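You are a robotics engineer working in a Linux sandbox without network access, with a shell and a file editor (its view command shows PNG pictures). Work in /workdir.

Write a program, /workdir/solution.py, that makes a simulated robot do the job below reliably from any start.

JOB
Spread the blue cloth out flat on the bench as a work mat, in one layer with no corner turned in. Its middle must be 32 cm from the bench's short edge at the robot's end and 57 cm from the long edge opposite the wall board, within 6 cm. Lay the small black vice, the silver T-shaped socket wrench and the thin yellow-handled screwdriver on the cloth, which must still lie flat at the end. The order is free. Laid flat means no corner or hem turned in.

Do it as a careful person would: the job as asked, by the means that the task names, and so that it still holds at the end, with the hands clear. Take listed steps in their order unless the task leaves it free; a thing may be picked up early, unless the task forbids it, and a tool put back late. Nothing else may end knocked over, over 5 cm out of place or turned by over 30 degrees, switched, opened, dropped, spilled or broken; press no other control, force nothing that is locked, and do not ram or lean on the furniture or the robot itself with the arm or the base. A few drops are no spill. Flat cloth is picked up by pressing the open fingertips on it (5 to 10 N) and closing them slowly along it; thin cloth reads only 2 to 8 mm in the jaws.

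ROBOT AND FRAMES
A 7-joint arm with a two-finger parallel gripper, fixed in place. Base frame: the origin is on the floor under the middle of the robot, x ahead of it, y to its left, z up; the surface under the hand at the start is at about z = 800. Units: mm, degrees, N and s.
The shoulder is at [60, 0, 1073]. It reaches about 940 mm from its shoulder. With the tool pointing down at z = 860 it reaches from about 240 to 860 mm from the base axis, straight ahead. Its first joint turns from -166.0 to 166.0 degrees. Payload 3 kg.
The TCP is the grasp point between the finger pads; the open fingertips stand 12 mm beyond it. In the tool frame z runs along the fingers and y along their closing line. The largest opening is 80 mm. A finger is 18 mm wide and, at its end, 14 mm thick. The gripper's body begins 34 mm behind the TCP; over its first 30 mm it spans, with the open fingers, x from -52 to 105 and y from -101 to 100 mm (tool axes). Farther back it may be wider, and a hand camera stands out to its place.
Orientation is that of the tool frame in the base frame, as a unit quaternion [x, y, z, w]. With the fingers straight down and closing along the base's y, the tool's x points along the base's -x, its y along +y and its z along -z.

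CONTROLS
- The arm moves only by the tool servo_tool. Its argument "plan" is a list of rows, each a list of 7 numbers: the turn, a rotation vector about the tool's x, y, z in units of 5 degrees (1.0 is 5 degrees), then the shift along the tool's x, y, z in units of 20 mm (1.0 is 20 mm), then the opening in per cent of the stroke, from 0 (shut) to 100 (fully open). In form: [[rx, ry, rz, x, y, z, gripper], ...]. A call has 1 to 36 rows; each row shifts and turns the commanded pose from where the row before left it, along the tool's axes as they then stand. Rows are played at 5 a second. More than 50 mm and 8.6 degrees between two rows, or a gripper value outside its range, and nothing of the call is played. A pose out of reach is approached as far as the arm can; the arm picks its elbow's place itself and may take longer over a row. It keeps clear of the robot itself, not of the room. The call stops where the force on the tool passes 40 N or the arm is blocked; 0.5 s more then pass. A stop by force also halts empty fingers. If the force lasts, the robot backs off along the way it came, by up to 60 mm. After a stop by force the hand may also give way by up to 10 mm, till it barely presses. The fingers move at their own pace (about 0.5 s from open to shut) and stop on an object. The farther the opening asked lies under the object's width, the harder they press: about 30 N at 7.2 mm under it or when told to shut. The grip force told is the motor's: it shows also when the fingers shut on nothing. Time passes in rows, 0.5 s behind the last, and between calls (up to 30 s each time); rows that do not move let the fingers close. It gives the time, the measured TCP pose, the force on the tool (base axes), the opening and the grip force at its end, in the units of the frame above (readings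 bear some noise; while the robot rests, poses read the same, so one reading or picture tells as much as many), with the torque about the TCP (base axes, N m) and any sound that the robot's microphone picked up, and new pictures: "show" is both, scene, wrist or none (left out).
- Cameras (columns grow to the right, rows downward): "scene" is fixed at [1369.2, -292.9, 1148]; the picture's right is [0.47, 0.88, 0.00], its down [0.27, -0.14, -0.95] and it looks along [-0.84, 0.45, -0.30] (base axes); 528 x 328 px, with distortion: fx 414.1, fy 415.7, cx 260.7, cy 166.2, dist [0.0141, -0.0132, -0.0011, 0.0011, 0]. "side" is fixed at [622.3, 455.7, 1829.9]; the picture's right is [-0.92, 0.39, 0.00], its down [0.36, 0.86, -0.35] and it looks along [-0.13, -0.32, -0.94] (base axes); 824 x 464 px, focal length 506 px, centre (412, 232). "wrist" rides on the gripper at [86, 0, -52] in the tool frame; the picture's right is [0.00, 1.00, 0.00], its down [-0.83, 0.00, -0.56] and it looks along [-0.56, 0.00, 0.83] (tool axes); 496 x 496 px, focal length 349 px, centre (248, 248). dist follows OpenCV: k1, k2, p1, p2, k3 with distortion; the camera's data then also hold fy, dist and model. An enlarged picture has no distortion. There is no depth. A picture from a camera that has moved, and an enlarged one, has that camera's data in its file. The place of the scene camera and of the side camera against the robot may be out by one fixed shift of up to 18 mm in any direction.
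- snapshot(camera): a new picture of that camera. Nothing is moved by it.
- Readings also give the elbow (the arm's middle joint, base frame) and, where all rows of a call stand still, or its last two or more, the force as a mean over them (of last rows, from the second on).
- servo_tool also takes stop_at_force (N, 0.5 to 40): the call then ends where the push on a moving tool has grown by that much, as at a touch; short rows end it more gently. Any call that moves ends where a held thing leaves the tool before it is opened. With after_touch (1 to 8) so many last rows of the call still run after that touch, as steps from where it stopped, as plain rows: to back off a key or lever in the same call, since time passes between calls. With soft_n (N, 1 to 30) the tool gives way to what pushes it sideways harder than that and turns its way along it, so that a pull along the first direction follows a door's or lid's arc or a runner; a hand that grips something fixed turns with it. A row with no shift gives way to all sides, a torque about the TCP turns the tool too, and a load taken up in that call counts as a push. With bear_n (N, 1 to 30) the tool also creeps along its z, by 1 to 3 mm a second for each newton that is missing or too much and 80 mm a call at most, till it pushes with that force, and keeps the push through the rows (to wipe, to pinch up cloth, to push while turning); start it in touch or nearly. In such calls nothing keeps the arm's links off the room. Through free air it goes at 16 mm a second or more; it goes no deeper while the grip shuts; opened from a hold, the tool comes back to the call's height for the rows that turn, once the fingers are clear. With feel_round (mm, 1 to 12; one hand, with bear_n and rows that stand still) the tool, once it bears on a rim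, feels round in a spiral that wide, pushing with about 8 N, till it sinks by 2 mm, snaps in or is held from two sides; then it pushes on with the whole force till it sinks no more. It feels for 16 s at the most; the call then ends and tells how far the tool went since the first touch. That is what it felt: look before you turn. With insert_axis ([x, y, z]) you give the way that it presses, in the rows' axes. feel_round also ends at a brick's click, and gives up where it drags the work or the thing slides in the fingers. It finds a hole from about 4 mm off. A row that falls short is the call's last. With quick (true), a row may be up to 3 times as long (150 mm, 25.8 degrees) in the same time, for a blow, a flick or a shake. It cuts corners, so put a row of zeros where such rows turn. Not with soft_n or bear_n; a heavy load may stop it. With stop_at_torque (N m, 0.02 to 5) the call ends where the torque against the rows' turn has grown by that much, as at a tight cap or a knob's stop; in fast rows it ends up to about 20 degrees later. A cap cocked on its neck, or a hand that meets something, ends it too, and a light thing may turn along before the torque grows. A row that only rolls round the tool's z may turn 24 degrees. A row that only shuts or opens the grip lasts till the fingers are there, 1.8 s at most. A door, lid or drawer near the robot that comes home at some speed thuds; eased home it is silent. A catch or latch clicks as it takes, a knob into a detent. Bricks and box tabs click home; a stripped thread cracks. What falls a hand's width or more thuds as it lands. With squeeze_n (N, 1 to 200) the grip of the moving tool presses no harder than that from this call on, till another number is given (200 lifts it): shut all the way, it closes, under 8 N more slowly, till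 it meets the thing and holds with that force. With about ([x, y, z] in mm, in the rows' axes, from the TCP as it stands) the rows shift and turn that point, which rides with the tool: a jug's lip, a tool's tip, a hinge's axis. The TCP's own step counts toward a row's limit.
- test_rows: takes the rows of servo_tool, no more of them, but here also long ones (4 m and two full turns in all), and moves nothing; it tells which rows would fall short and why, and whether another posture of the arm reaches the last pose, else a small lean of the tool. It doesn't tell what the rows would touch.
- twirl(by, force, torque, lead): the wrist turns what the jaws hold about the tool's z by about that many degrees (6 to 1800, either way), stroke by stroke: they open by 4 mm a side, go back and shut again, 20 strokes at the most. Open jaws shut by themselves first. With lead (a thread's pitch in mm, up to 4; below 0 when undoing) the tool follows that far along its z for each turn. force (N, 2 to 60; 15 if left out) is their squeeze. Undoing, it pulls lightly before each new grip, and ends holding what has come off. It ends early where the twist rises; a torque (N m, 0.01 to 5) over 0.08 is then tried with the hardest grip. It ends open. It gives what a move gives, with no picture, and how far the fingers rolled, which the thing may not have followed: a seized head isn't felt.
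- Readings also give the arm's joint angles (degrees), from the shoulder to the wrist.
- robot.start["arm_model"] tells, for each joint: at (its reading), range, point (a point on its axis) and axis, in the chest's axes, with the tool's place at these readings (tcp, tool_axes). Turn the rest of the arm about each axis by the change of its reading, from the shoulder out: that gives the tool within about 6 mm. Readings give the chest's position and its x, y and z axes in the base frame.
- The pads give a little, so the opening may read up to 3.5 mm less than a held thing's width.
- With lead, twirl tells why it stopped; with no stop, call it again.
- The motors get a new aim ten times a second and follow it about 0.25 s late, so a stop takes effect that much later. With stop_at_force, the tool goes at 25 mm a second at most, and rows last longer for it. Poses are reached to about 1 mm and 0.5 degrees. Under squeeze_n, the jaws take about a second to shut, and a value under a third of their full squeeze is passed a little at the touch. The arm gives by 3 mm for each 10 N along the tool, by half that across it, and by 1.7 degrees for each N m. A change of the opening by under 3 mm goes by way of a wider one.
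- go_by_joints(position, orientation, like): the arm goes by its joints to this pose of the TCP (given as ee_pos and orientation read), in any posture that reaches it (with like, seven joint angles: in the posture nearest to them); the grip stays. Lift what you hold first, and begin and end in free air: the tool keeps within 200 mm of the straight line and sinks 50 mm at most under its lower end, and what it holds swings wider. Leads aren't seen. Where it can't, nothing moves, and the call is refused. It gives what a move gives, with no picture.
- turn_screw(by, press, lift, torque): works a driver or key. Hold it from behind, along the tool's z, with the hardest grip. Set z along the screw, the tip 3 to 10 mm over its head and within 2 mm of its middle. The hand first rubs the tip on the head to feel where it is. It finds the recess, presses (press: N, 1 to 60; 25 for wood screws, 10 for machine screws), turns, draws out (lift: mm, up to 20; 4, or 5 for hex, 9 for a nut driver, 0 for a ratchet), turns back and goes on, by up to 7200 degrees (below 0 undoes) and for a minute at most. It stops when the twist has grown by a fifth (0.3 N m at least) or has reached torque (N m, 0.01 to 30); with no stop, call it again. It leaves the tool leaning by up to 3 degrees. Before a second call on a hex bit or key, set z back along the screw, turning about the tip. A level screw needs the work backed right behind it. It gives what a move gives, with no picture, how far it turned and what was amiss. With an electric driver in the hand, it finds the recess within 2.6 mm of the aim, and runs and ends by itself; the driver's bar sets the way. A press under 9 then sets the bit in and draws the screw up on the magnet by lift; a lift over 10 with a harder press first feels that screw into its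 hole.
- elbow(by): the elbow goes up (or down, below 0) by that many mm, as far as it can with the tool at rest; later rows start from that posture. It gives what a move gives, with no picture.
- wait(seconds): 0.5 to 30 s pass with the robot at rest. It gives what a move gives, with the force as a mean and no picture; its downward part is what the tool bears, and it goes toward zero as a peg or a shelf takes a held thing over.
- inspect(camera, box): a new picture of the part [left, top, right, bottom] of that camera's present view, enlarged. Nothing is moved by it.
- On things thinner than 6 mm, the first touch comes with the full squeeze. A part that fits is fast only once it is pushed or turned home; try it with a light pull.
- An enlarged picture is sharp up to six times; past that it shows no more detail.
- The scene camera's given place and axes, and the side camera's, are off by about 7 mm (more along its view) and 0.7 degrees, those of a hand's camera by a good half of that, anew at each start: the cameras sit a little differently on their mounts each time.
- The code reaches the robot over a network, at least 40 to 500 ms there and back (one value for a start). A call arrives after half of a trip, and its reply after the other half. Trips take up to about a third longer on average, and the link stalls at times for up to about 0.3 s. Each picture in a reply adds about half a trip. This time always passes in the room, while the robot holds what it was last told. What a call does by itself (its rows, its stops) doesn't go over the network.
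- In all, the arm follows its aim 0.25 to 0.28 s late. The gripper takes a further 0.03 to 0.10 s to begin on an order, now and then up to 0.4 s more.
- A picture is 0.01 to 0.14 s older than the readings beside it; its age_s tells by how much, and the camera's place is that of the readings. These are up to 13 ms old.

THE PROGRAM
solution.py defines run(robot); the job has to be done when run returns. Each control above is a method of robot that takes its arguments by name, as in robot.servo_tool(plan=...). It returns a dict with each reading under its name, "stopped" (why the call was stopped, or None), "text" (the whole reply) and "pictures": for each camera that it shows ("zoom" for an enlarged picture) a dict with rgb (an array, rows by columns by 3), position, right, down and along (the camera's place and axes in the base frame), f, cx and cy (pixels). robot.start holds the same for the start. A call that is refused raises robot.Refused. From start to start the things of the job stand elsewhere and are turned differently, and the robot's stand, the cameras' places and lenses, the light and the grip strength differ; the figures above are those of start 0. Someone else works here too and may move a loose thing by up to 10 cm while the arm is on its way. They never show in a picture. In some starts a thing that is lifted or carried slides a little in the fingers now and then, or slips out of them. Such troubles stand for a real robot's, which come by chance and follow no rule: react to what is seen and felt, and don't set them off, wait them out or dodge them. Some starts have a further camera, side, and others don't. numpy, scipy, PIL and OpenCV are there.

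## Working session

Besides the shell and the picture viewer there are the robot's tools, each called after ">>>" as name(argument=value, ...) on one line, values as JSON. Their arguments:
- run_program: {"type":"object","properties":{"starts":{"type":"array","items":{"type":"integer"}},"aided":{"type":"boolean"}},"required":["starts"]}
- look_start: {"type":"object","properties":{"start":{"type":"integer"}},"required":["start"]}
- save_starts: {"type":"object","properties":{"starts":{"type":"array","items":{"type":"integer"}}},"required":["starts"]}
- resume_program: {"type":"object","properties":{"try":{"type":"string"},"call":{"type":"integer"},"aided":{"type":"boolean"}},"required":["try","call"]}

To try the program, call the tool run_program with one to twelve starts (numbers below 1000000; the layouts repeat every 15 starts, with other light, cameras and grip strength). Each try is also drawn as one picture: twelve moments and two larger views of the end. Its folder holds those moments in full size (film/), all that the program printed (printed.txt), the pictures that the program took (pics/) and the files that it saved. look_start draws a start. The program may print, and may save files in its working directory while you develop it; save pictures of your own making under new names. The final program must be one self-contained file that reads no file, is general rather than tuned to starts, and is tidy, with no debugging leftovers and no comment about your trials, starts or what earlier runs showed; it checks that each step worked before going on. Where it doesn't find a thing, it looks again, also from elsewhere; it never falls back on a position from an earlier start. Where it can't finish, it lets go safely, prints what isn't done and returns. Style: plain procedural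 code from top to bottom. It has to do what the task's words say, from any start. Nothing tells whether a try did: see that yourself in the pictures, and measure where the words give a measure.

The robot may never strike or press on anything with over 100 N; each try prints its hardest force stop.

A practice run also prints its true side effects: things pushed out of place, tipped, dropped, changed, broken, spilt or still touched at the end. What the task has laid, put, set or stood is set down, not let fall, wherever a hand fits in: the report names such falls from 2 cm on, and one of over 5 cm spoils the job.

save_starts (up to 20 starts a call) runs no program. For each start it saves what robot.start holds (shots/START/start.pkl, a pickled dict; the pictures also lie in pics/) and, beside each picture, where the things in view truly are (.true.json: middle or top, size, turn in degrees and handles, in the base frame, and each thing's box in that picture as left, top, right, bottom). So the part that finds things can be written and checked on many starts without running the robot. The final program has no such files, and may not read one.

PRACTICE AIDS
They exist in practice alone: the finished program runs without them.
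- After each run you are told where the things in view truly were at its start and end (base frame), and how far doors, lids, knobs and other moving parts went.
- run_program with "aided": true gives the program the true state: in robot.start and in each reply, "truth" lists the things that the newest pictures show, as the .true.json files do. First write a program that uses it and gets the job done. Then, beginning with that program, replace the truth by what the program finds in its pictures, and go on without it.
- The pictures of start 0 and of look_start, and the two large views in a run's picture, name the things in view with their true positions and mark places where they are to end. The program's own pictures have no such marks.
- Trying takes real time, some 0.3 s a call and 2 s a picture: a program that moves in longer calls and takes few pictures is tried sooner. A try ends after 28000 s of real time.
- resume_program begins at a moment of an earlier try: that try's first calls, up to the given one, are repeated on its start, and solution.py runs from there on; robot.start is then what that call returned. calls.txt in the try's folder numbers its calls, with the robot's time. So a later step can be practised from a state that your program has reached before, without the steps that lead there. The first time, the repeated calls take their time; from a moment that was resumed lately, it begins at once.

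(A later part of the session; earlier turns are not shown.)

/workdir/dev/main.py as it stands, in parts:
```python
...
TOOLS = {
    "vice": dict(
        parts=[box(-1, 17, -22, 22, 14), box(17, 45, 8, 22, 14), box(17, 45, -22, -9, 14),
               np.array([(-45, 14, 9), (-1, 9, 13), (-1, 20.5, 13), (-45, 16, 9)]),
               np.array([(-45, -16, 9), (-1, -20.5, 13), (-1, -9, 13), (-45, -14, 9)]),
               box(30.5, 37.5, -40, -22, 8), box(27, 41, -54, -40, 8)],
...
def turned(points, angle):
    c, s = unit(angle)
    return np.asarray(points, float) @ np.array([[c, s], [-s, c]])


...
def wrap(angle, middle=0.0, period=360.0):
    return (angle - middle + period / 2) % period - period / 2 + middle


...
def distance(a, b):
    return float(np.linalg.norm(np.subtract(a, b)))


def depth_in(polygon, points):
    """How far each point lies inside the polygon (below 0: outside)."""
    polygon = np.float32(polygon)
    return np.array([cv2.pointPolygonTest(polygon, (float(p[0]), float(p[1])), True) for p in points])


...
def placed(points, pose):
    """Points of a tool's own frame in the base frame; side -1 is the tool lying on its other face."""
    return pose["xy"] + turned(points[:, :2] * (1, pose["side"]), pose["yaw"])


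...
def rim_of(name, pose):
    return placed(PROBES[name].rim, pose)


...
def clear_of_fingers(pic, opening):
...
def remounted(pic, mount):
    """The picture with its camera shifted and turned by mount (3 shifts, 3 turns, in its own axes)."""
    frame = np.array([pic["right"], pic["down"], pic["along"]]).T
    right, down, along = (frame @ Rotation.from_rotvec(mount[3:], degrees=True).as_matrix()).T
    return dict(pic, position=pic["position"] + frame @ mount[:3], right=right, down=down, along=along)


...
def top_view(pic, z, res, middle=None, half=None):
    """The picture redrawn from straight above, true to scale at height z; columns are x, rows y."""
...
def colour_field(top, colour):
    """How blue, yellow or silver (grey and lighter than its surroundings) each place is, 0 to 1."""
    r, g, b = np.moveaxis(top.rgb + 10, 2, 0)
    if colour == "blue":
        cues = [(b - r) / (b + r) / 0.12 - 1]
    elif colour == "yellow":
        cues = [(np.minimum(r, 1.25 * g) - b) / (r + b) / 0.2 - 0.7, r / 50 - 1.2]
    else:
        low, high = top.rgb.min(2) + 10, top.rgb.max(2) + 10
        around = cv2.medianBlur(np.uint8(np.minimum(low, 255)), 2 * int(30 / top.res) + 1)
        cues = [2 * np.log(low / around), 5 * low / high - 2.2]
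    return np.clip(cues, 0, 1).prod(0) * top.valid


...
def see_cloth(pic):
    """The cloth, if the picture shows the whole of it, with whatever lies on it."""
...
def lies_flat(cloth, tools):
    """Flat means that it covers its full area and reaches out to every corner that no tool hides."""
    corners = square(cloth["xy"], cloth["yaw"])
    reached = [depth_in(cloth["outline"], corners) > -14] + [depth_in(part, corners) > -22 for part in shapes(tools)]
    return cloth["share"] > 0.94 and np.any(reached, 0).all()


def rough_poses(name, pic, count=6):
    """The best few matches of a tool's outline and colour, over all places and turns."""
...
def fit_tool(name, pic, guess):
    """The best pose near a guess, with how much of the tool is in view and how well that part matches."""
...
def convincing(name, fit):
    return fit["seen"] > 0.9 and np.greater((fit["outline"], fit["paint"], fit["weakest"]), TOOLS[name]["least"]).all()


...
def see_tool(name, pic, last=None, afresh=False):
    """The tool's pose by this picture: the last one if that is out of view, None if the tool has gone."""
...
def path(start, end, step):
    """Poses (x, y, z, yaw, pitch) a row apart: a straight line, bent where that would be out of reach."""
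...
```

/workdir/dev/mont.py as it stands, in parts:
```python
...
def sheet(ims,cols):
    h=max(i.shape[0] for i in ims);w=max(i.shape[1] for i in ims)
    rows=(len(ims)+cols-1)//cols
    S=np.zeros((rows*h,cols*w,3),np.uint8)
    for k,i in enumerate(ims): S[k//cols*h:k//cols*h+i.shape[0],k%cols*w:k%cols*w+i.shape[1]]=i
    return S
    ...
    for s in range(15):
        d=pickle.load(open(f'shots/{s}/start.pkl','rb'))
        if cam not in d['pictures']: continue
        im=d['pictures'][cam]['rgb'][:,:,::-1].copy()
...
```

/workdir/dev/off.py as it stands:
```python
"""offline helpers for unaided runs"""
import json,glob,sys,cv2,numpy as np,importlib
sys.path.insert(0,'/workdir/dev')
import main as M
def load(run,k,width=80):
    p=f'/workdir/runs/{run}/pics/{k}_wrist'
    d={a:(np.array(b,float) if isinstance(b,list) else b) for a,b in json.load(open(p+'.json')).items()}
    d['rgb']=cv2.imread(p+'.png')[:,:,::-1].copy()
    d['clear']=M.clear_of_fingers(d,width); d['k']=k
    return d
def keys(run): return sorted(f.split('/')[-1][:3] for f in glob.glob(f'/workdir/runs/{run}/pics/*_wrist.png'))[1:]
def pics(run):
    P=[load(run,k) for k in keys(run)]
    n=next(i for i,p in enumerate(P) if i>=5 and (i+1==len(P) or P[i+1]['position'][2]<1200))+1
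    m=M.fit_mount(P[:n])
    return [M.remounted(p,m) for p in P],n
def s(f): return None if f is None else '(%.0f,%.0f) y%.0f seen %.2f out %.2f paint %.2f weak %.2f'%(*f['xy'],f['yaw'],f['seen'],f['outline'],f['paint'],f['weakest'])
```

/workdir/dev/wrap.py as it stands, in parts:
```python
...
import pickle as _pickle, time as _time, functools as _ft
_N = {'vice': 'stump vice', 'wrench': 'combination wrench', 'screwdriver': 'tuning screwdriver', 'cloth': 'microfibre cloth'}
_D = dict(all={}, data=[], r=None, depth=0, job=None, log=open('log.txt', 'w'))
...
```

```bash
cd /workdir; python - <<'E'
import sys; sys.path.insert(0,'/workdir/dev')
from off import *
from mont import sheet
P,n=pics('015_start120'); print(n)
ims=[]
for p in P:
    if p['position'][2]<1000 or int(p['k'])<40: continue
    c=M.see_cloth(p)
    if not c: print(p['k'],'no cloth'); continue
    T={nm:M.see_tool(nm,p) for nm in M.TOOLS}
    print(p['k'],p['position'].round(),'share %.2f'%c['share'],M.lies_flat(c,T),[(nm, None if not t else (t['xy'].round().tolist(),round(t['yaw']),round(M.depth_in(c['outline'],M.rim_of(nm,t)[::2]).min(),1))) for nm,t in T.items()])
    if p['k'] in('077','095','130','226'):
        top=M.top_view(p,804,0.5,c['xy'],130)
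        im=np.uint8(top.rgb[:,:,::-1]).copy()
        cv2.polylines(im,[np.int32((c['outline']-top.origin)/0.5)],True,(0,0,255))
        for nm,t in T.items():
            if t:
                for q in M.rim_of(nm,t): cv2.circle(im,tuple(np.int32((q-top.origin)/0.5).tolist()),1,(0,255,0))
        ims.append(im); ims.append(np.uint8(np.dstack([M.colour_field(top,'blue')*255]*3)))
cv2.imwrite('/workdir/dev/o.png',sheet(ims,4))
E
```

```text
7
040 [ 615.   63. 1174.] share 0.99 True [('vice', ([650.0, 109.0], 83, np.float64(10.5))), ('wrench', None), ('screwdriver', None)]
042 no cloth
058 [ 615.   61. 1173.] share 0.99 True [('vice', ([649.0, 109.0], 83, np.float64(10.3))), ('wrench', ([618.0, 13.0], 0, np.float64(13.5))), ('screwdriver', None)]
059 no cloth
061 no cloth
077 [ 613.   62. 1173.] share 0.99 True [('vice', ([650.0, 109.0], 83, np.float64(10.3))), ('wrench', ([618.0, 13.0], 0, np.float64(13.5))), ('screwdriver', None)]
078 no cloth
080 [ 612.   49. 1234.] share 0.99 True [('vice', ([650.0, 109.0], 83, np.float64(10.3))), ('wrench', ([618.0, 14.0], 0, np.float64(13.5))), ('screwdriver', ([615.0, 51.0], 347, np.float64(24.9)))]
095 [ 611.   64. 1174.] share 0.99 True [('vice', ([650.0, 109.0], 83, np.float64(10.4))), ('wrench', ([619.0, 14.0], 0, np.float64(13.2))), ('screwdriver', None)]
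097 no cloth
098 [ 609.   50. 1233.] share 0.99 True [('vice', ([650.0, 109.0], 83, np.float64(10.1))), ('wrench', ([618.0, 13.0], 0, np.float64(13.5))), ('screwdriver', ([616.0, 50.0], 348, np.float64(25.9)))]
113 [ 614.   62. 1173.] share 0.99 True [('vice', ([649.0, 109.0], 83, np.float64(10.7))), ('wrench', ([618.0, 14.0], 0, np.float64(13.5))), ('screwdriver', None)]
114 no cloth
115 [ 606.   53. 1232.] share 0.99 True [('vice', ([650.0, 109.0], 83, np.float64(10.2))), ('wrench', ([618.0, 13.0], 0, np.float64(12.8))), ('screwdriver', ([611.0, 53.0], 347, np.float64(20.9)))]
130 [ 611.   64. 1175.] share 0.99 True [('vice', ([650.0, 109.0], 83, np.float64(10.3))), ('wrench', ([618.0, 14.0], 0, np.float64(12.9))), ('screwdriver', None)]
132 no cloth
133 [ 606.   50. 1234.] share 0.99 True [('vice', ([650.0, 109.0], 83, np.float64(10.3))), ('wrench', ([618.0, 13.0], 0, np.float64(13.2))), ('screwdriver', ([609.0, 52.0], 348, np.float64(18.9)))]
148 [ 614.   66. 1173.] share 0.99 True [('vice', ([650.0, 109.0], 83, np.float64(9.9))), ('wrench', ([618.0, 14.0], 0, np.float64(13.1))), ('screwdriver', None)]
149 no cloth
150 [ 612.   49. 1234.] share 0.99 True [('vice', ([649.0, 109.0], 83, np.float64(10.3))), ('wrench', ([618.0, 13.0], 0, np.float64(12.9))), ('screwdriver', ([615.0, 50.0], 347, np.float64(24.2)))]
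158 [ 613.   62. 1173.] share 0.99 True [('vice', ([651.0, 110.0], 84, np.float64(9.7))), ('wrench', ([618.0, 14.0], 0, np.float64(13.1))), ('screwdriver', None)]
159 no cloth
167 [ 615.   63. 1173.] share 0.99 True [('vice', ([650.0, 110.0], 83, np.float64(9.6))), ('wrench', ([618.0, 13.0], 0, np.float64(13.1))), ('screwdriver', None)]
168 no cloth
169 [ 610.   47. 1234.] share 0.99 True [('vice', ([650.0, 110.0], 83, np.float64(9.3))), ('wrench', ([618.0, 14.0], 0, np.float64(12.7))), ('screwdriver', ([615.0, 51.0], 347, np.float64(24.1)))]
183 [ 613.   63. 1175.] share 0.99 True [('vice', ([651.0, 111.0], 83, np.float64(9.3))), ('wrench', ([618.0, 14.0], 0, np.float64(12.8))), ('screwdriver', None)]
185 no cloth
192 [ 614.   63. 1174.] share 0.99 True [('vice', ([650.0, 110.0], 83, np.float64(9.6))), ('wrench', ([618.0, 13.0], 0, np.float64(13.1))), ('screwdriver', None)]
193 no cloth
201 [ 614.   64. 1175.] share 0.99 True [('vice', ([651.0, 110.0], 84, np.float64(9.6))), ('wrench', ([618.0, 14.0], 0, np.float64(13.1))), ('screwdriver', None)]
202 no cloth
216 [ 615.   61. 1173.] share 0.99 True [('vice', ([651.0, 110.0], 84, np.float64(9.3))), ('wrench', ([618.0, 14.0], 0, np.float64(13.1))), ('screwdriver', None)]
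217 no cloth
218 [ 606.   52. 1232.] share 0.99 True [('vice', ([651.0, 110.0], 84, np.float64(9.5))), ('wrench', ([618.0, 14.0], 0, np.float64(12.9))), ('screwdriver', ([609.0, 54.0], 347, np.float64(19.2)))]
226 [ 614.   64. 1174.] share 0.99 True [('vice', ([651.0, 110.0], 84, np.float64(9.5))), ('wrench', ([618.0, 13.0], 0, np.float64(13.2))), ('screwdriver', ([610.0, 53.0], 347, np.float64(18.6)))]
```

View /workdir/dev/o.png

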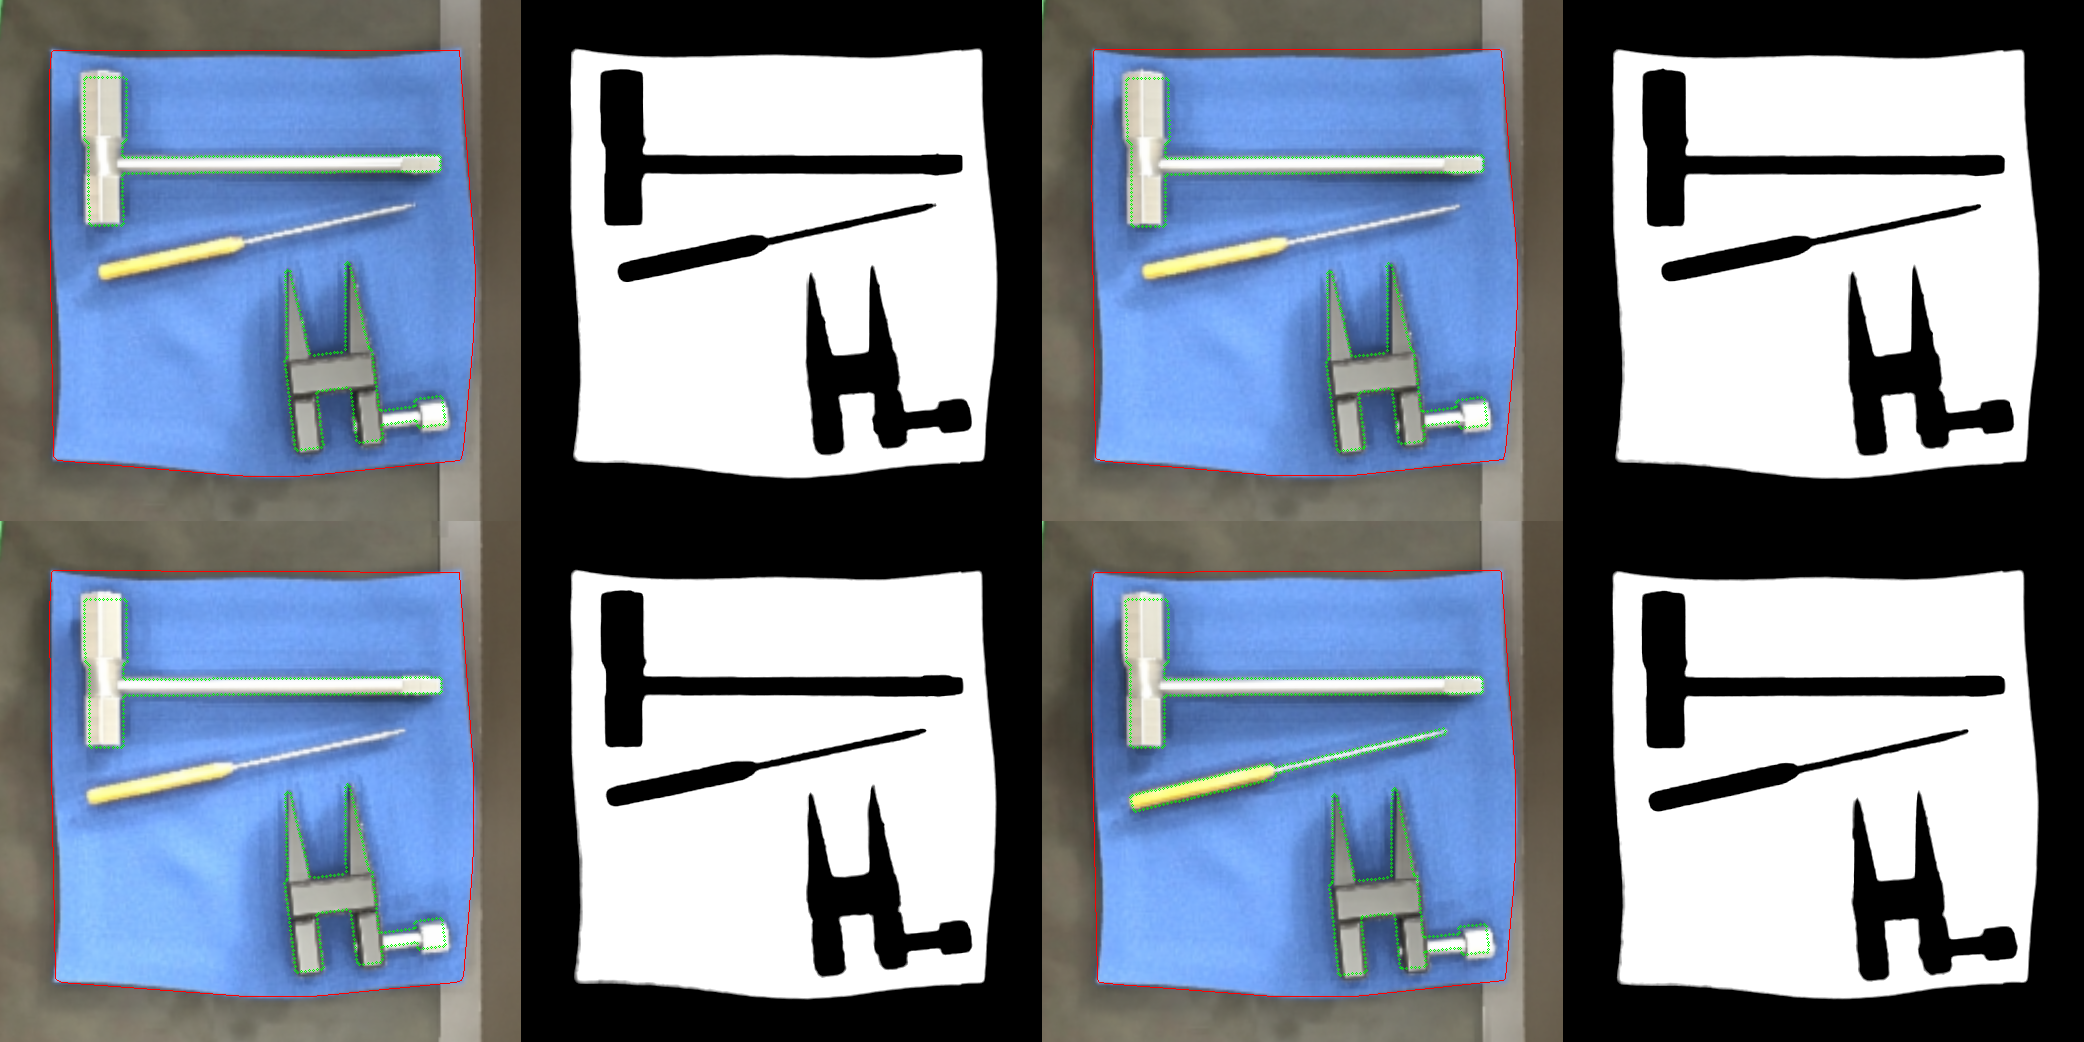

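>>> save_starts(starts=[200,201,202,203,204,205,206,207,208,209,210,211,212,213,214,215,216,217,218,219])

```text
shots/200: start.pkl, pics/000_scene.true.json, pics/000_wrist.true.json, pics/000_side.true.json
shots/201: start.pkl, pics/000_scene.true.json, pics/000_wrist.true.json, pics/000_side.true.json
shots/202: start.pkl, pics/000_scene.true.json, pics/000_wrist.true.json, pics/000_side.true.json
shots/203: start.pkl, pics/000_scene.true.json, pics/000_wrist.true.json, pics/000_side.true.json
shots/204: start.pkl, pics/000_scene.true.json, pics/000_wrist.true.json, pics/000_side.true.json
shots/205: start.pkl, pics/000_scene.true.json, pics/000_wrist.true.json, pics/000_side.true.json
shots/206: start.pkl, pics/000_scene.true.json, pics/000_wrist.true.json, pics/000_side.true.json
shots/207: start.pkl, pics/000_scene.true.json, pics/000_wrist.true.json, pics/000_side.true.json
shots/208: start.pkl, pics/000_scene.true.json, pics/000_wrist.true.json, pics/000_side.true.json
shots/209: start.pkl, pics/000_scene.true.json, pics/000_wrist.true.json, pics/000_side.true.json
shots/210: start.pkl, pics/000_scene.true.json, pics/000_wrist.true.json, pics/000_side.true.json
shots/211: start.pkl, pics/000_scene.true.json, pics/000_wrist.true.json, pics/000_side.true.json
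shots/212: start.pkl, pics/000_scene.true.json, pics/000_wrist.true.json, pics/000_side.true.json
shots/213: start.pkl, pics/000_scene.true.json, pics/000_wrist.true.json, pics/000_side.true.json
shots/214: start.pkl, pics/000_scene.true.json, pics/000_wrist.true.json, pics/000_side.true.json
shots/215: start.pkl, pics/000_scene.true.json, pics/000_wrist.true.json, pics/000_side.true.json
shots/216: start.pkl, pics/000_scene.true.json, pics/000_wrist.true.json, pics/000_side.true.json
shots/217: start.pkl, pics/000_scene.true.json, pics/000_wrist.true.json, pics/000_side.true.json
shots/218: start.pkl, pics/000_scene.true.json, pics/000_wrist.true.json, pics/000_side.true.json
shots/219: start.pkl, pics/000_scene.true.json, pics/000_wrist.true.json, pics/000_side.true.json
```

```bash
cd /workdir; python - <<'E'
import sys; sys.path.insert(0,'/workdir/dev')
from off import *
P,n=pics('015_start120')
for p in P:
    if p['k'] in ('077','078','080','095','097','226'):
        t=M.fit_tool('screwdriver',p,dict(xy=np.array([613,51.]),yaw=347))
        top=M.top_view(p,810,1,t['xy'],100)
        c=M.placed(np.array([[-45,y,0] for y in range(-8,9,2)]),t)-top.origin
        print(p['k'],s(t),[top.rgb[int(round(b)),int(round(a))].round().astype(int).tolist() for a,b in c])
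E
```

```text
077 (615,50) y347 seen 1.00 out 0.83 paint 0.55 weak 0.82 [[103, 138, 210], [98, 119, 167], [194, 195, 163], [255, 255, 178], [253, 249, 162], [223, 198, 121], [82, 88, 113], [80, 103, 159], [85, 116, 178]]
078 (615,51) y347 seen 1.00 out 0.84 paint 0.39 weak 0.79 [[115, 156, 236], [108, 133, 194], [225, 227, 166], [254, 254, 187], [254, 254, 170], [240, 240, 151], [85, 99, 138], [87, 114, 178], [101, 138, 210]]
080 (615,51) y347 seen 1.00 out 0.84 paint 0.87 weak 0.83 [[89, 121, 188], [88, 104, 137], [218, 216, 173], [255, 253, 134], [250, 234, 100], [201, 170, 85], [64, 60, 62], [54, 69, 107], [66, 90, 140]]
095 (616,51) y348 seen 1.00 out 0.82 paint 0.45 weak 0.79 [[92, 121, 183], [82, 107, 165], [87, 96, 128], [230, 214, 136], [254, 252, 154], [255, 255, 183], [241, 242, 196], [107, 128, 169], [105, 140, 212]]
097 (616,51) y348 seen 1.00 out 0.84 paint 0.58 weak 0.79 [[100, 134, 203], [101, 120, 161], [238, 239, 172], [255, 255, 175], [253, 241, 138], [215, 187, 113], [76, 90, 133], [78, 104, 161], [86, 115, 177]]
226 (610,53) y347 seen 1.00 out 0.84 paint 0.68 weak 0.83 [[97, 132, 201], [92, 115, 170], [175, 178, 153], [253, 252, 151], [254, 252, 146], [230, 197, 106], [92, 86, 92], [71, 90, 140], [79, 108, 167]]
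```

>>> save_starts(starts=[220,221,222,223,224,225,226,227,228,229,230,231,232,233,234,235,236,237,238,239])

```text
shots/220: start.pkl, pics/000_scene.true.json, pics/000_wrist.true.json, pics/000_side.true.json
shots/221: start.pkl, pics/000_scene.true.json, pics/000_wrist.true.json, pics/000_side.true.json
shots/222: start.pkl, pics/000_scene.true.json, pics/000_wrist.true.json, pics/000_side.true.json
shots/223: start.pkl, pics/000_scene.true.json, pics/000_wrist.true.json, pics/000_side.true.json
shots/224: start.pkl, pics/000_scene.true.json, pics/000_wrist.true.json, pics/000_side.true.json
shots/225: start.pkl, pics/000_scene.true.json, pics/000_wrist.true.json, pics/000_side.true.json
shots/226: start.pkl, pics/000_scene.true.json, pics/000_wrist.true.json, pics/000_side.true.json
shots/227: start.pkl, pics/000_scene.true.json, pics/000_wrist.true.json, pics/000_side.true.json
shots/228: start.pkl, pics/000_scene.true.json, pics/000_wrist.true.json, pics/000_side.true.json
shots/229: start.pkl, pics/000_scene.true.json, pics/000_wrist.true.json, pics/000_side.true.json
shots/230: start.pkl, pics/000_scene.true.json, pics/000_wrist.true.json, pics/000_side.true.json
shots/231: start.pkl, pics/000_scene.true.json, pics/000_wrist.true.json, pics/000_side.true.json
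shots/232: start.pkl, pics/000_scene.true.json, pics/000_wrist.true.json, pics/000_side.true.json
shots/233: start.pkl, pics/000_scene.true.json, pics/000_wrist.true.json, pics/000_side.true.json
shots/234: start.pkl, pics/000_scene.true.json, pics/000_wrist.true.json, pics/000_side.true.json
shots/235: start.pkl, pics/000_scene.true.json, pics/000_wrist.true.json, pics/000_side.true.json
shots/236: start.pkl, pics/000_scene.true.json, pics/000_wrist.true.json, pics/000_side.true.json
shots/237: start.pkl, pics/000_scene.true.json, pics/000_wrist.true.json, pics/000_side.true.json
shots/238: start.pkl, pics/000_scene.true.json, pics/000_wrist.true.json, pics/000_side.true.json
shots/239: start.pkl, pics/000_scene.true.json, pics/000_wrist.true.json, pics/000_side.true.json
```

>>> save_starts(starts=[240,241,242,243,244,245,246,247,248,249,250,251,252,253,254,255,256,257,258,259])

```text
shots/240: start.pkl, pics/000_scene.true.json, pics/000_wrist.true.json, pics/000_side.true.json
shots/241: start.pkl, pics/000_scene.true.json, pics/000_wrist.true.json, pics/000_side.true.json
shots/242: start.pkl, pics/000_scene.true.json, pics/000_wrist.true.json, pics/000_side.true.json
shots/243: start.pkl, pics/000_scene.true.json, pics/000_wrist.true.json, pics/000_side.true.json
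shots/244: start.pkl, pics/000_scene.true.json, pics/000_wrist.true.json, pics/000_side.true.json
shots/245: start.pkl, pics/000_scene.true.json, pics/000_wrist.true.json, pics/000_side.true.json
shots/246: start.pkl, pics/000_scene.true.json, pics/000_wrist.true.json, pics/000_side.true.json
shots/247: start.pkl, pics/000_scene.true.json, pics/000_wrist.true.json, pics/000_side.true.json
shots/248: start.pkl, pics/000_scene.true.json, pics/000_wrist.true.json, pics/000_side.true.json
shots/249: start.pkl, pics/000_scene.true.json, pics/000_wrist.true.json, pics/000_side.true.json
shots/250: start.pkl, pics/000_scene.true.json, pics/000_wrist.true.json, pics/000_side.true.json
shots/251: start.pkl, pics/000_scene.true.json, pics/000_wrist.true.json, pics/000_side.true.json
shots/252: start.pkl, pics/000_scene.true.json, pics/000_wrist.true.json, pics/000_side.true.json
shots/253: start.pkl, pics/000_scene.true.json, pics/000_wrist.true.json, pics/000_side.true.json
shots/254: start.pkl, pics/000_scene.true.json, pics/000_wrist.true.json, pics/000_side.true.json
shots/255: start.pkl, pics/000_scene.true.json, pics/000_wrist.true.json, pics/000_side.true.json
shots/256: start.pkl, pics/000_scene.true.json, pics/000_wrist.true.json, pics/000_side.true.json
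shots/257: start.pkl, pics/000_scene.true.json, pics/000_wrist.true.json, pics/000_side.true.json
shots/258: start.pkl, pics/000_scene.true.json, pics/000_wrist.true.json, pics/000_side.true.json
shots/259: start.pkl, pics/000_scene.true.json, pics/000_wrist.true.json, pics/000_side.true.json
```

>>> save_starts(starts=[260,261,262,263,264,265,266,267,268,269,270,271,272,273,274,275,276,277,278,279])

```text
shots/260: start.pkl, pics/000_scene.true.json, pics/000_wrist.true.json, pics/000_side.true.json
shots/261: start.pkl, pics/000_scene.true.json, pics/000_wrist.true.json, pics/000_side.true.json
shots/262: start.pkl, pics/000_scene.true.json, pics/000_wrist.true.json, pics/000_side.true.json
shots/263: start.pkl, pics/000_scene.true.json, pics/000_wrist.true.json, pics/000_side.true.json
shots/264: start.pkl, pics/000_scene.true.json, pics/000_wrist.true.json, pics/000_side.true.json
shots/265: start.pkl, pics/000_scene.true.json, pics/000_wrist.true.json, pics/000_side.true.json
shots/266: start.pkl, pics/000_scene.true.json, pics/000_wrist.true.json, pics/000_side.true.json
shots/267: start.pkl, pics/000_scene.true.json, pics/000_wrist.true.json, pics/000_side.true.json
shots/268: start.pkl, pics/000_scene.true.json, pics/000_wrist.true.json, pics/000_side.true.json
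shots/269: start.pkl, pics/000_scene.true.json, pics/000_wrist.true.json, pics/000_side.true.json
shots/270: start.pkl, pics/000_scene.true.json, pics/000_wrist.true.json, pics/000_side.true.json
shots/271: start.pkl, pics/000_scene.true.json, pics/000_wrist.true.json, pics/000_side.true.json
shots/272: start.pkl, pics/000_scene.true.json, pics/000_wrist.true.json, pics/000_side.true.json
shots/273: start.pkl, pics/000_scene.true.json, pics/000_wrist.true.json, pics/000_side.true.json
shots/274: start.pkl, pics/000_scene.true.json, pics/000_wrist.true.json, pics/000_side.true.json
shots/275: start.pkl, pics/000_scene.true.json, pics/000_wrist.true.json, pics/000_side.true.json
shots/276: start.pkl, pics/000_scene.true.json, pics/000_wrist.true.json, pics/000_side.true.json
shots/277: start.pkl, pics/000_scene.true.json, pics/000_wrist.true.json, pics/000_side.true.json
shots/278: start.pkl, pics/000_scene.true.json, pics/000_wrist.true.json, pics/000_side.true.json
shots/279: start.pkl, pics/000_scene.true.json, pics/000_wrist.true.json, pics/000_side.true.json
```

>>> save_starts(starts=[280,281,282,283,284,285,286,287,288,289,290,291,292,293,294,295,296,297,298,299])

```text
shots/280: start.pkl, pics/000_scene.true.json, pics/000_wrist.true.json, pics/000_side.true.json
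shots/281: start.pkl, pics/000_scene.true.json, pics/000_wrist.true.json, pics/000_side.true.json
shots/282: start.pkl, pics/000_scene.true.json, pics/000_wrist.true.json, pics/000_side.true.json
shots/283: start.pkl, pics/000_scene.true.json, pics/000_wrist.true.json, pics/000_side.true.json
shots/284: start.pkl, pics/000_scene.true.json, pics/000_wrist.true.json, pics/000_side.true.json
shots/285: start.pkl, pics/000_scene.true.json, pics/000_wrist.true.json, pics/000_side.true.json
shots/286: start.pkl, pics/000_scene.true.json, pics/000_wrist.true.json, pics/000_side.true.json
shots/287: start.pkl, pics/000_scene.true.json, pics/000_wrist.true.json, pics/000_side.true.json
shots/288: start.pkl, pics/000_scene.true.json, pics/000_wrist.true.json, pics/000_side.true.json
shots/289: start.pkl, pics/000_scene.true.json, pics/000_wrist.true.json, pics/000_side.true.json
shots/290: start.pkl, pics/000_scene.true.json, pics/000_wrist.true.json, pics/000_side.true.json
shots/291: start.pkl, pics/000_scene.true.json, pics/000_wrist.true.json, pics/000_side.true.json
shots/292: start.pkl, pics/000_scene.true.json, pics/000_wrist.true.json, pics/000_side.true.json
shots/293: start.pkl, pics/000_scene.true.json, pics/000_wrist.true.json, pics/000_side.true.json
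shots/294: start.pkl, pics/000_scene.true.json, pics/000_wrist.true.json, pics/000_side.true.json
shots/295: start.pkl, pics/000_scene.true.json, pics/000_wrist.true.json, pics/000_side.true.json
shots/296: start.pkl, pics/000_scene.true.json, pics/000_wrist.true.json, pics/000_side.true.json
shots/297: start.pkl, pics/000_scene.true.json, pics/000_wrist.true.json, pics/000_side.true.json
shots/298: start.pkl, pics/000_scene.true.json, pics/000_wrist.true.json, pics/000_side.true.json
shots/299: start.pkl, pics/000_scene.true.json, pics/000_wrist.true.json, pics/000_side.true.json
```

```bash
cd /workdir; python - <<'E'
import sys,pickle,glob; sys.path.insert(0,'/workdir/dev')
from off import *
from mont import sheet
R=[]
def stat(s,p):
    p=dict(p,clear=M.clear_of_fingers(p,80))
    rgb=p['rgb'].astype(float); r,g,b=np.moveaxis(rgb+10,2,0)
    blue=((b-r)/(b+r)>0.25)&(p['clear']>0)
    dark=(p['clear']>0)&~blue
    gray=cv2.cvtColor(p['rgb'],cv2.COLOR_RGB2GRAY).astype(np.float32)
    lap=gray-cv2.GaussianBlur(gray,(0,0),1.0)
    return s,np.percentile(rgb[dark],30,axis=0),np.median(rgb[blue],0) if blue.sum()>500 else np.zeros(3),np.median(abs(lap[dark]))*1.48,np.percentile(abs(lap),99.7),p['rgb']
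for s in list(range(15))+list(range(200,300)):
    d=pickle.load(open(f'shots/{s}/start.pkl','rb')); R.append(stat(s,d['pictures']['wrist']))
for s in range(115,127): R.append(stat(s,load(f'015_start{s}','000')))
R.sort(key=lambda r:r[1].mean())
f=lambda r:'%d bench %s blue %s noise %.1f sharp %.0f'%(r[0],r[1].round(),r[2].round(),r[3],r[4])
print('darkest');[print(f(r)) for r in R[:6]]
print('brightest');[print(f(r)) for r in R[-8:]]
print([ (r[0],round(r[1].mean())) for r in R if r[0]<200])
C=sorted(R,key=lambda r:r[1][0]/r[1][2]); print('cool');[print(f(r)) for r in C[:4]];print('warm');[print(f(r)) for r in C[-4:]]
N=sorted(R,key=lambda r:r[3]); print('noisy');[print(f(r)) for r in N[-4:]]
S=sorted(R,key=lambda r:r[4]); print('blurry');[print(f(r)) for r in S[:4]]
ims=[]
for r in R[:4]+R[-4:]+C[:2]+C[-2:]+N[-2:]+S[:2]:
    im=cv2.resize(r[5][:,:,::-1],(330,330),interpolation=cv2.INTER_AREA); cv2.putText(im,str(r[0]),(5,20),0,0.6,(0,255,0),2); ims.append(im)
cv2.imwrite('dev/o.png',sheet(ims,4))
E
```

```text
darkest
2 bench [49. 45. 38.] blue [ 49.  73. 121.] noise 0.7 sharp 22
9 bench [50. 45. 37.] blue [ 53.  75. 120.] noise 0.8 sharp 56
210 bench [49. 46. 40.] blue [ 54.  71. 111.] noise 0.7 sharp 18
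235 bench [49. 47. 39.] blue [ 49.  73. 118.] noise 0.7 sharp 27
248 bench [50. 49. 43.] blue [0. 0. 0.] noise 0.8 sharp 35
280 bench [55. 49. 41.] blue [0. 0. 0.] noise 0.8 sharp 28
brightest
292 bench [89. 86. 74.] blue [ 94. 141. 227.] noise 0.9 sharp 58
267 bench [87. 84. 79.] blue [0. 0. 0.] noise 0.9 sharp 25
232 bench [89. 86. 79.] blue [ 69. 118. 209.] noise 0.8 sharp 35
206 bench [91. 88. 78.] blue [0. 0. 0.] noise 1.0 sharp 63
282 bench [89. 89. 80.] blue [0. 0. 0.] noise 1.0 sharp 69
262 bench [93. 93. 87.] blue [122. 158. 236.] noise 1.0 sharp 66
240 bench [108.  95.  76.] blue [ 71. 104. 166.] noise 1.0 sharp 43
120 bench [112. 105.  88.] blue [105. 149. 226.] noise 1.0 sharp 56
[(2, 44), (9, 44), (4, 50), (13, 51), (118, 53), (119, 54), (115, 55), (8, 56), (117, 56), (121, 58), (124, 61), (1, 61), (11, 61), (7, 62), (5, 64), (6, 64), (122, 65), (14, 66), (125, 69), (3, 69), (10, 70), (116, 72), (12, 73), (126, 76), (0, 76), (123, 78), (120, 102)]
cool
249 bench [51. 54. 52.] blue [0. 0. 0.] noise 0.7 sharp 21
124 bench [60. 62. 60.] blue [ 32.  69. 138.] noise 0.8 sharp 39
12 bench [72. 74. 72.] blue [0. 0. 0.] noise 0.8 sharp 17
236 bench [56. 58. 55.] blue [ 60.  97. 168.] noise 0.8 sharp 39
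warm
10 bench [80. 72. 57.] blue [ 54.  97. 159.] noise 0.8 sharp 40
240 bench [108.  95.  76.] blue [ 71. 104. 166.] noise 1.0 sharp 43
13 bench [60. 52. 42.] blue [ 50.  77. 123.] noise 0.7 sharp 34
245 bench [90. 78. 60.] blue [ 46.  85. 141.] noise 0.8 sharp 36
noisy
282 bench [89. 89. 80.] blue [0. 0. 0.] noise 1.0 sharp 69
240 bench [108.  95.  76.] blue [ 71. 104. 166.] noise 1.0 sharp 43
206 bench [91. 88. 78.] blue [0. 0. 0.] noise 1.0 sharp 63
271 bench [82. 81. 72.] blue [0. 0. 0.] noise 1.0 sharp 84
blurry
253 bench [66. 66. 56.] blue [ 69. 108. 174.] noise 0.7 sharp 13
12 bench [72. 74. 72.] blue [0. 0. 0.] noise 0.8 sharp 17
234 bench [63. 60. 55.] blue [ 70. 105. 173.] noise 0.8 sharp 18
210 bench [49. 46. 40.] blue [ 54.  71. 111.] noise 0.7 sharp 18
```

View /workdir/dev/o.png

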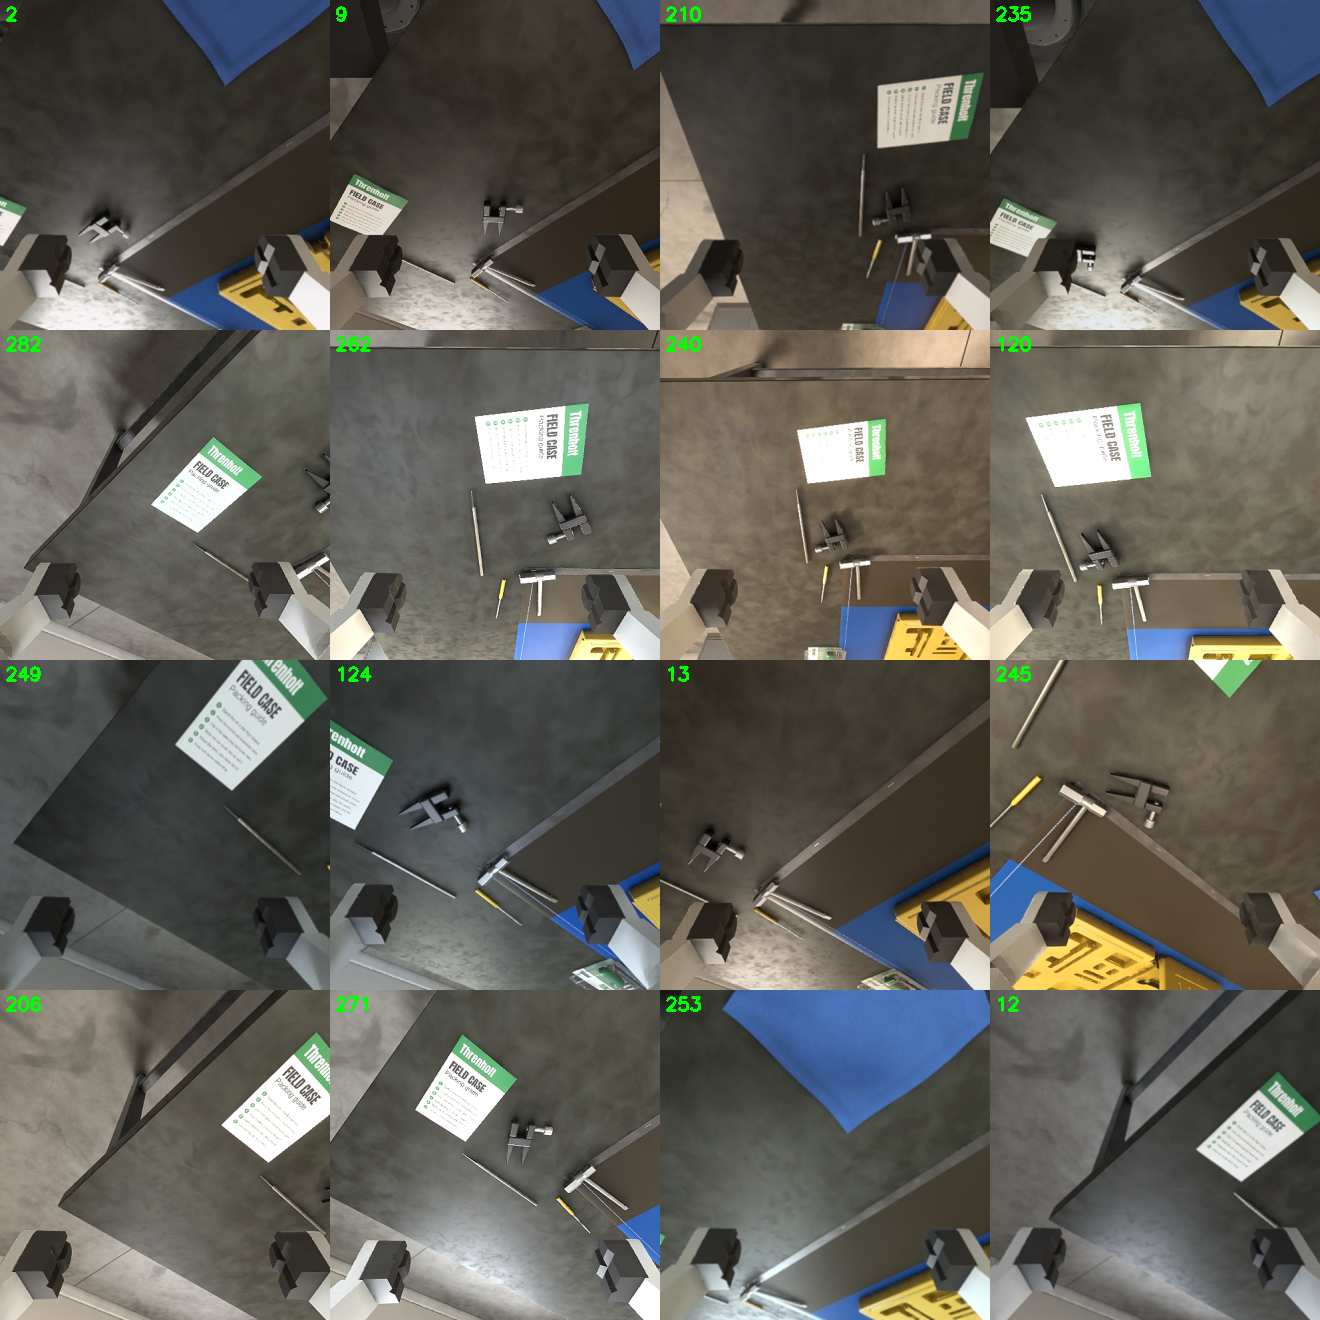

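```bash
cd /workdir; cat dev/ev5.py; ls runs/*/views.pkl | wc -l; du -sh runs; python - <<'E'
import pickle,glob
n=0
for f in sorted(glob.glob('/workdir/runs/*/views.pkl')):
    d=pickle.load(open(f,'rb')); print(f.split('/')[-2],len(d),end='; ')
E
```

```text
# reach coverage for moved tools, and grasp choice beside the file
import pickle,re,time
from main import *
from util import truth,frame
from ev3 import tpose,N
rng=np.random.default_rng(0)
def mkjob(s):
    b=truth(s)['bench left side'];o=np.array(b['top'][:2]);A=b['yaw']
    job=SimpleNamespace(goal=o,bench_yaw=A,yaw=A,tools=dict.fromkeys(TOOLS),tried=[])
    job.cloth=dict(xy=o+turned((-24,12),A),yaw=A,outline=square(o+turned((-24,12),A),A))
    return job,o,A
import main
_rm=main.room_map
main.room_map=lambda t: np.full(t.shape,100.0)
for s in (0,3,6,11,12):
    job,o,A=mkjob(s);out=[]
    for name,p,y in (('screwdriver',(180,-219),-5),('wrench',(159,-128),6),('vice',(-40,-100),0)):
        bad=0;P=[]
        for k in range(24):
            job.tools=dict.fromkeys(TOOLS)
            job.tools[name]=dict(xy=o+turned(p,A)+unit(k*15)*100,yaw=A+y+rng.uniform(-1,1)*(180 if name=='vice' else 30),side=1)
            g=main.choose_grasp(job,name,nominal_slot(job,name))
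            bad+=g is None
            if g: P.append(g.pitch)
        out.append((name,bad,min(P),max(P)))
    print(s,turned(-o,-A).round(),out)
main.room_map=_rm
D=pickle.load(open('../runs/007_start10/views.pkl','rb'));log=open('../runs/007_start10/log.txt').read()
m=np.array(re.search(r'mount \[(.*?)\]',log).group(1).split(),float)
job,o,A=mkjob(10);ims=[]
for i,name in ((28,'screwdriver'),(20,'screwdriver'),(16,'wrench'),(12,'vice')):
    d=D[i];pic=remounted(dict(d['pic'],clear=clear_of_fingers(d['pic'],d['width'])),m)
    for n in TOOLS:
        xy,y=tpose(n,d['truth'][N[n]]);job.tools[n]=fit_tool(n,pic,dict(xy=xy,yaw=y))
    t=time.time();C=clutter_map(job,[pic],7);g=choose_grasp(job,name,nominal_slot(job,name),C);print(name,g,time.time()-t)
    im=np.uint8(top_view(pic,802,2,job.goal,MAP_HALF).rgb);im[C,0]=200
    for q in cells(job,g.start+turned(finger_prints(g.opening),g.yaws[0])): im[int(round(q[1])),int(round(q[0]))]=(0,255,0)
    c=np.int32(cells(job,job.tools[name]['xy']));ims.append(cv2.resize(im[c[1]-60:c[1]+60,c[0]-60:c[0]+60][::-1],(400,400),interpolation=cv2.INTER_NEAREST))
cv2.imwrite('o.png',np.hstack(ims)[:,:,::-1])
42
1.7G	runs
005_start2 7; 005_start3 50; 005_start5 7; 005_start6 41; 006_start1 25; 006_start4 28; 007_start10 50; 007_start11 41; 007_start8 31; 007_start9 32; 008_start10 31; 008_start11 21; 008_start12 28; 008_start3 28; 009_start1 25; 009_start10 28; 009_start12 33; 009_start2 99; 009_start5 64; 009_start7 28; 010_start10 37; 010_start2 30; 010_start3 42; 010_start5 36; 010_start9 31; 011_start3 10; 012_start3 42; 013_start3 46; 013_start4 54; 013_start6 57; 014_start0 24; 014_start1 21; 014_start13 24; 014_start14 30; 014_start2 30; 014_start3 27; 014_start4 24; 014_start5 24; 014_start6 27; 014_start7 24; 014_start8 24; 014_start9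 28; 
```

```bash
cd /workdir; cat > dev/mkset.py <<'E'
import sys,pickle,re; sys.path.insert(0,'/workdir/dev')
from off import *
N={'vice':'stump vice','wrench':'combination wrench','screwdriver':'tuning screwdriver','cloth':'microfibre cloth'}
def tp(name,xy,y):
    xy=np.array(xy[:2],float)
    if name=='vice': return xy,y+90
    if name=='wrench': return xy+M.turned((0,6.5),y),y
    return xy,y
def level(p):
    rgb=p['rgb'].astype(float)[20:120,260:470]; return np.median(rgb.reshape(-1,3),0)
S=[]
for f in sorted(glob.glob('/workdir/runs/014_*/views.pkl')):
    run=f.split('/')[-2]; D=pickle.load(open(f,'rb')); log=open(f.replace('views.pkl','log.txt')).read()
    m=np.array(re.search(r'mount \[(.*?)\]',log).group(1).split(),float)
    lv=level(D[-1]['pic']); print(run,lv)
    for i,d in enumerate(D):
        if i==0: continue
        p=M.remounted(dict(d['pic'],clear=M.clear_of_fingers(d['pic'],d['width'])),m)
        T={n:[tp(n,d['truth'][N[n]]['centre'],d['truth'][N[n]].get('yaw',0))] for n in N if N[n] in d['truth']}
        S.append(dict(run=run,k=i,pic=p,T=T,lv=lv,close=p['position'][2]<1050,mount=m))
U={116:dict(vice=[((619,295),11),((453,468),39)],wrench=[((696,434),51),((501,370),45)],screwdriver=[((770,390),40)],cloth=[((64,597),0),((464,411),0)]),
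   120:dict(vice=[((629,-144),-74),((651,111),-5)],wrench=[((799,-85),6),((617,7),0)],screwdriver=[((820,-169),-5),((613,52),-12)],cloth=[((467,477),0),((616,62),0)])}
for s,u in U.items():
    run=f'015_start{s}'; P,n=pics(run); lv=level([p for p in P if p['k']=='040'][0]); print(run,lv)
    for p in P:
        k=int(p['k'])
        if p['position'][2]<1050 or k>100: continue
        when=dict(cloth=k>=21 if s==116 else k>=20,vice=k>=40,wrench=k>=58,screwdriver=k>=77 and s==120)
        S.append(dict(run=run,k=k,pic=p,T={n:[tp(n,*u[n][int(when[n])])] for n in u},lv=lv,close=False))
pickle.dump(S,open('/workdir/dev/set.pkl','wb')); print(len(S),sum(not s['close'] for s in S))
E
python dev/mkset.py
```

```text
014_start0 [82. 79. 68.]
014_start1 [77. 71. 58.]
014_start13 [77. 69. 55.]
014_start14 [66. 67. 62.]
014_start2 [53. 50. 41.]
014_start3 [81. 74. 60.]
014_start4 [65. 63. 54.]
014_start5 [77. 79. 69.]
014_start6 [68. 65. 55.]
014_start7 [57. 55. 48.]
014_start8 [61. 60. 52.]
014_start9 [73. 67. 54.]
015_start116 [77. 72. 60.]
015_start120 [115. 108.  89.]
331 253
```

```bash
cd /workdir; cp dev/main.py dev/main_v2.py; python - <<'E'
p='/workdir/dev/main.py'; s=open(p).read()
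old='''        cues = [(np.minimum(r, 1.25 * g) - b) / (r + b) / 0.2 - 0.7, r / 50 - 1.2]
'''
new='''        strength = (np.minimum(r, g) - b) / 35 - 0.6
        patches = ndimage.label(strength > 0.6)[0]
        large = (patches > 0) & (np.bincount(patches.ravel())[patches] * top.res ** 2 > 1600)
        cues = [strength, ~ndimage.maximum_filter(large, int(20 / top.res))]
'''
assert old in s
s=s.replace(old,new).replace('''"""How blue, yellow or silver (grey and lighter than its surroundings) each place is, 0 to 1."""''','''"""How blue, yellow (in patches as small as a handle) or silver (light grey) each place is, 0 to 1."""''')
open(p,'w').write(s)
E
cat > dev/ev6.py <<'E'
import os; os.environ['OMP_NUM_THREADS']='1'; os.environ['OPENBLAS_NUM_THREADS']='1'
import sys,pickle; sys.path.insert(0,'/workdir/dev')
from off import *
from multiprocessing import Pool
cv2.setNumThreads(1)
V={'orig':None,'bright_cool':((115,120,120),0),'bright_warm':((135,120,92),0.7),'dark_cool':((40,44,44),0.9),'dark_warm':((50,43,33),0)}
def aug(s,v):
    if not V[v]: return s['pic']
    t,b=V[v]; im=np.float32(s['pic']['rgb'])*(np.array(t)/s['lv']).astype(np.float32)
    if b: im=cv2.GaussianBlur(im,(0,0),b)
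    im=im+np.random.default_rng(0).normal(0,0.8,im.shape)
    return dict(s['pic'],rgb=np.uint8(np.clip(im,0,255)))
S=pickle.load(open('/workdir/dev/set.pkl','rb'))
def one(a):
    i,v,name=a; s=S[i]; p=aug(s,v)
    if name=='cloth':
        c=M.see_cloth(p); return i,v,name,c,None
    if name not in s['T']: return i,v,name,None,[]
    xy,y=s['T'][name][0]
    t=M.fit_tool(name,p,dict(xy=xy,yaw=y))
    if s['close']: return i,v,name,t,[]
    F=[M.fit_tool(name,p,g) for g in M.rough_poses(name,p)]
    for f in F: f['d']=M.distance(f['xy'],xy)+abs(M.wrap(f['yaw']-y))
    return i,v,name,t,F
if __name__=='__main__':
    for name in sys.argv[1:]:
        jobs=[(i,v,name) for i in range(len(S)) for v in V]
        with Pool(2) as P: R=P.map(one,jobs,8)
        pickle.dump(R,open(f'/workdir/dev/res_{name}.pkl','wb'))
E
cat > dev/an6.py <<'E'
import sys,pickle; sys.path.insert(0,'/workdir/dev')
from ev6 import *
for name in sys.argv[1:]:
    R=pickle.load(open(f'/workdir/dev/res_{name}.pkl','rb')); print('=====',name,M.TOOLS[name]['least'])
    mar=lambda f:min(np.array([f['outline'],f['paint'],f['weakest']])/M.TOOLS[name]['least'])
    for v in V:
        vis=[(i,t,F) for i,vv,_,t,F in R if vv==v and t and t['seen']>0.95 and not S[i]['close']]
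        A=np.array([[t['outline'],t['paint'],t['weakest']] for i,t,F in vis])
        found=[any(f['d']<12 and M.convincing(name,f) for f in F) for i,t,F in vis]
        low=[ok for ok,(i,t,F) in zip(found,vis) if S[i]['pic']['position'][2]<1200]
        fal=sorted([(mar(f),i,f) for i,vv,_,t,F in R if vv==v for f in F if f['d']>30 and f['seen']>0.9],key=lambda a:-a[0])
        print(v,'found %d/%d (low views %d/%d)'%(sum(found),len(vis),sum(low),len(low)),'p2',np.percentile(A,2,0).round(2),'p10',np.percentile(A,10,0).round(2),'false',sum(m>1 for m,_,_ in fal))
        for m,i,f in fal[:3]: print('      F %.2f'%m,i,S[i]['run'][4:],S[i]['k'],s(f),'d%.0f'%f['d'])
E
time python dev/ev6.py screwdriver; python dev/an6.py screwdriver
```

```text
Still running in the background as job /tmp/bash_jobs.1000/de761bb9aaa1 (pid 5445).
```

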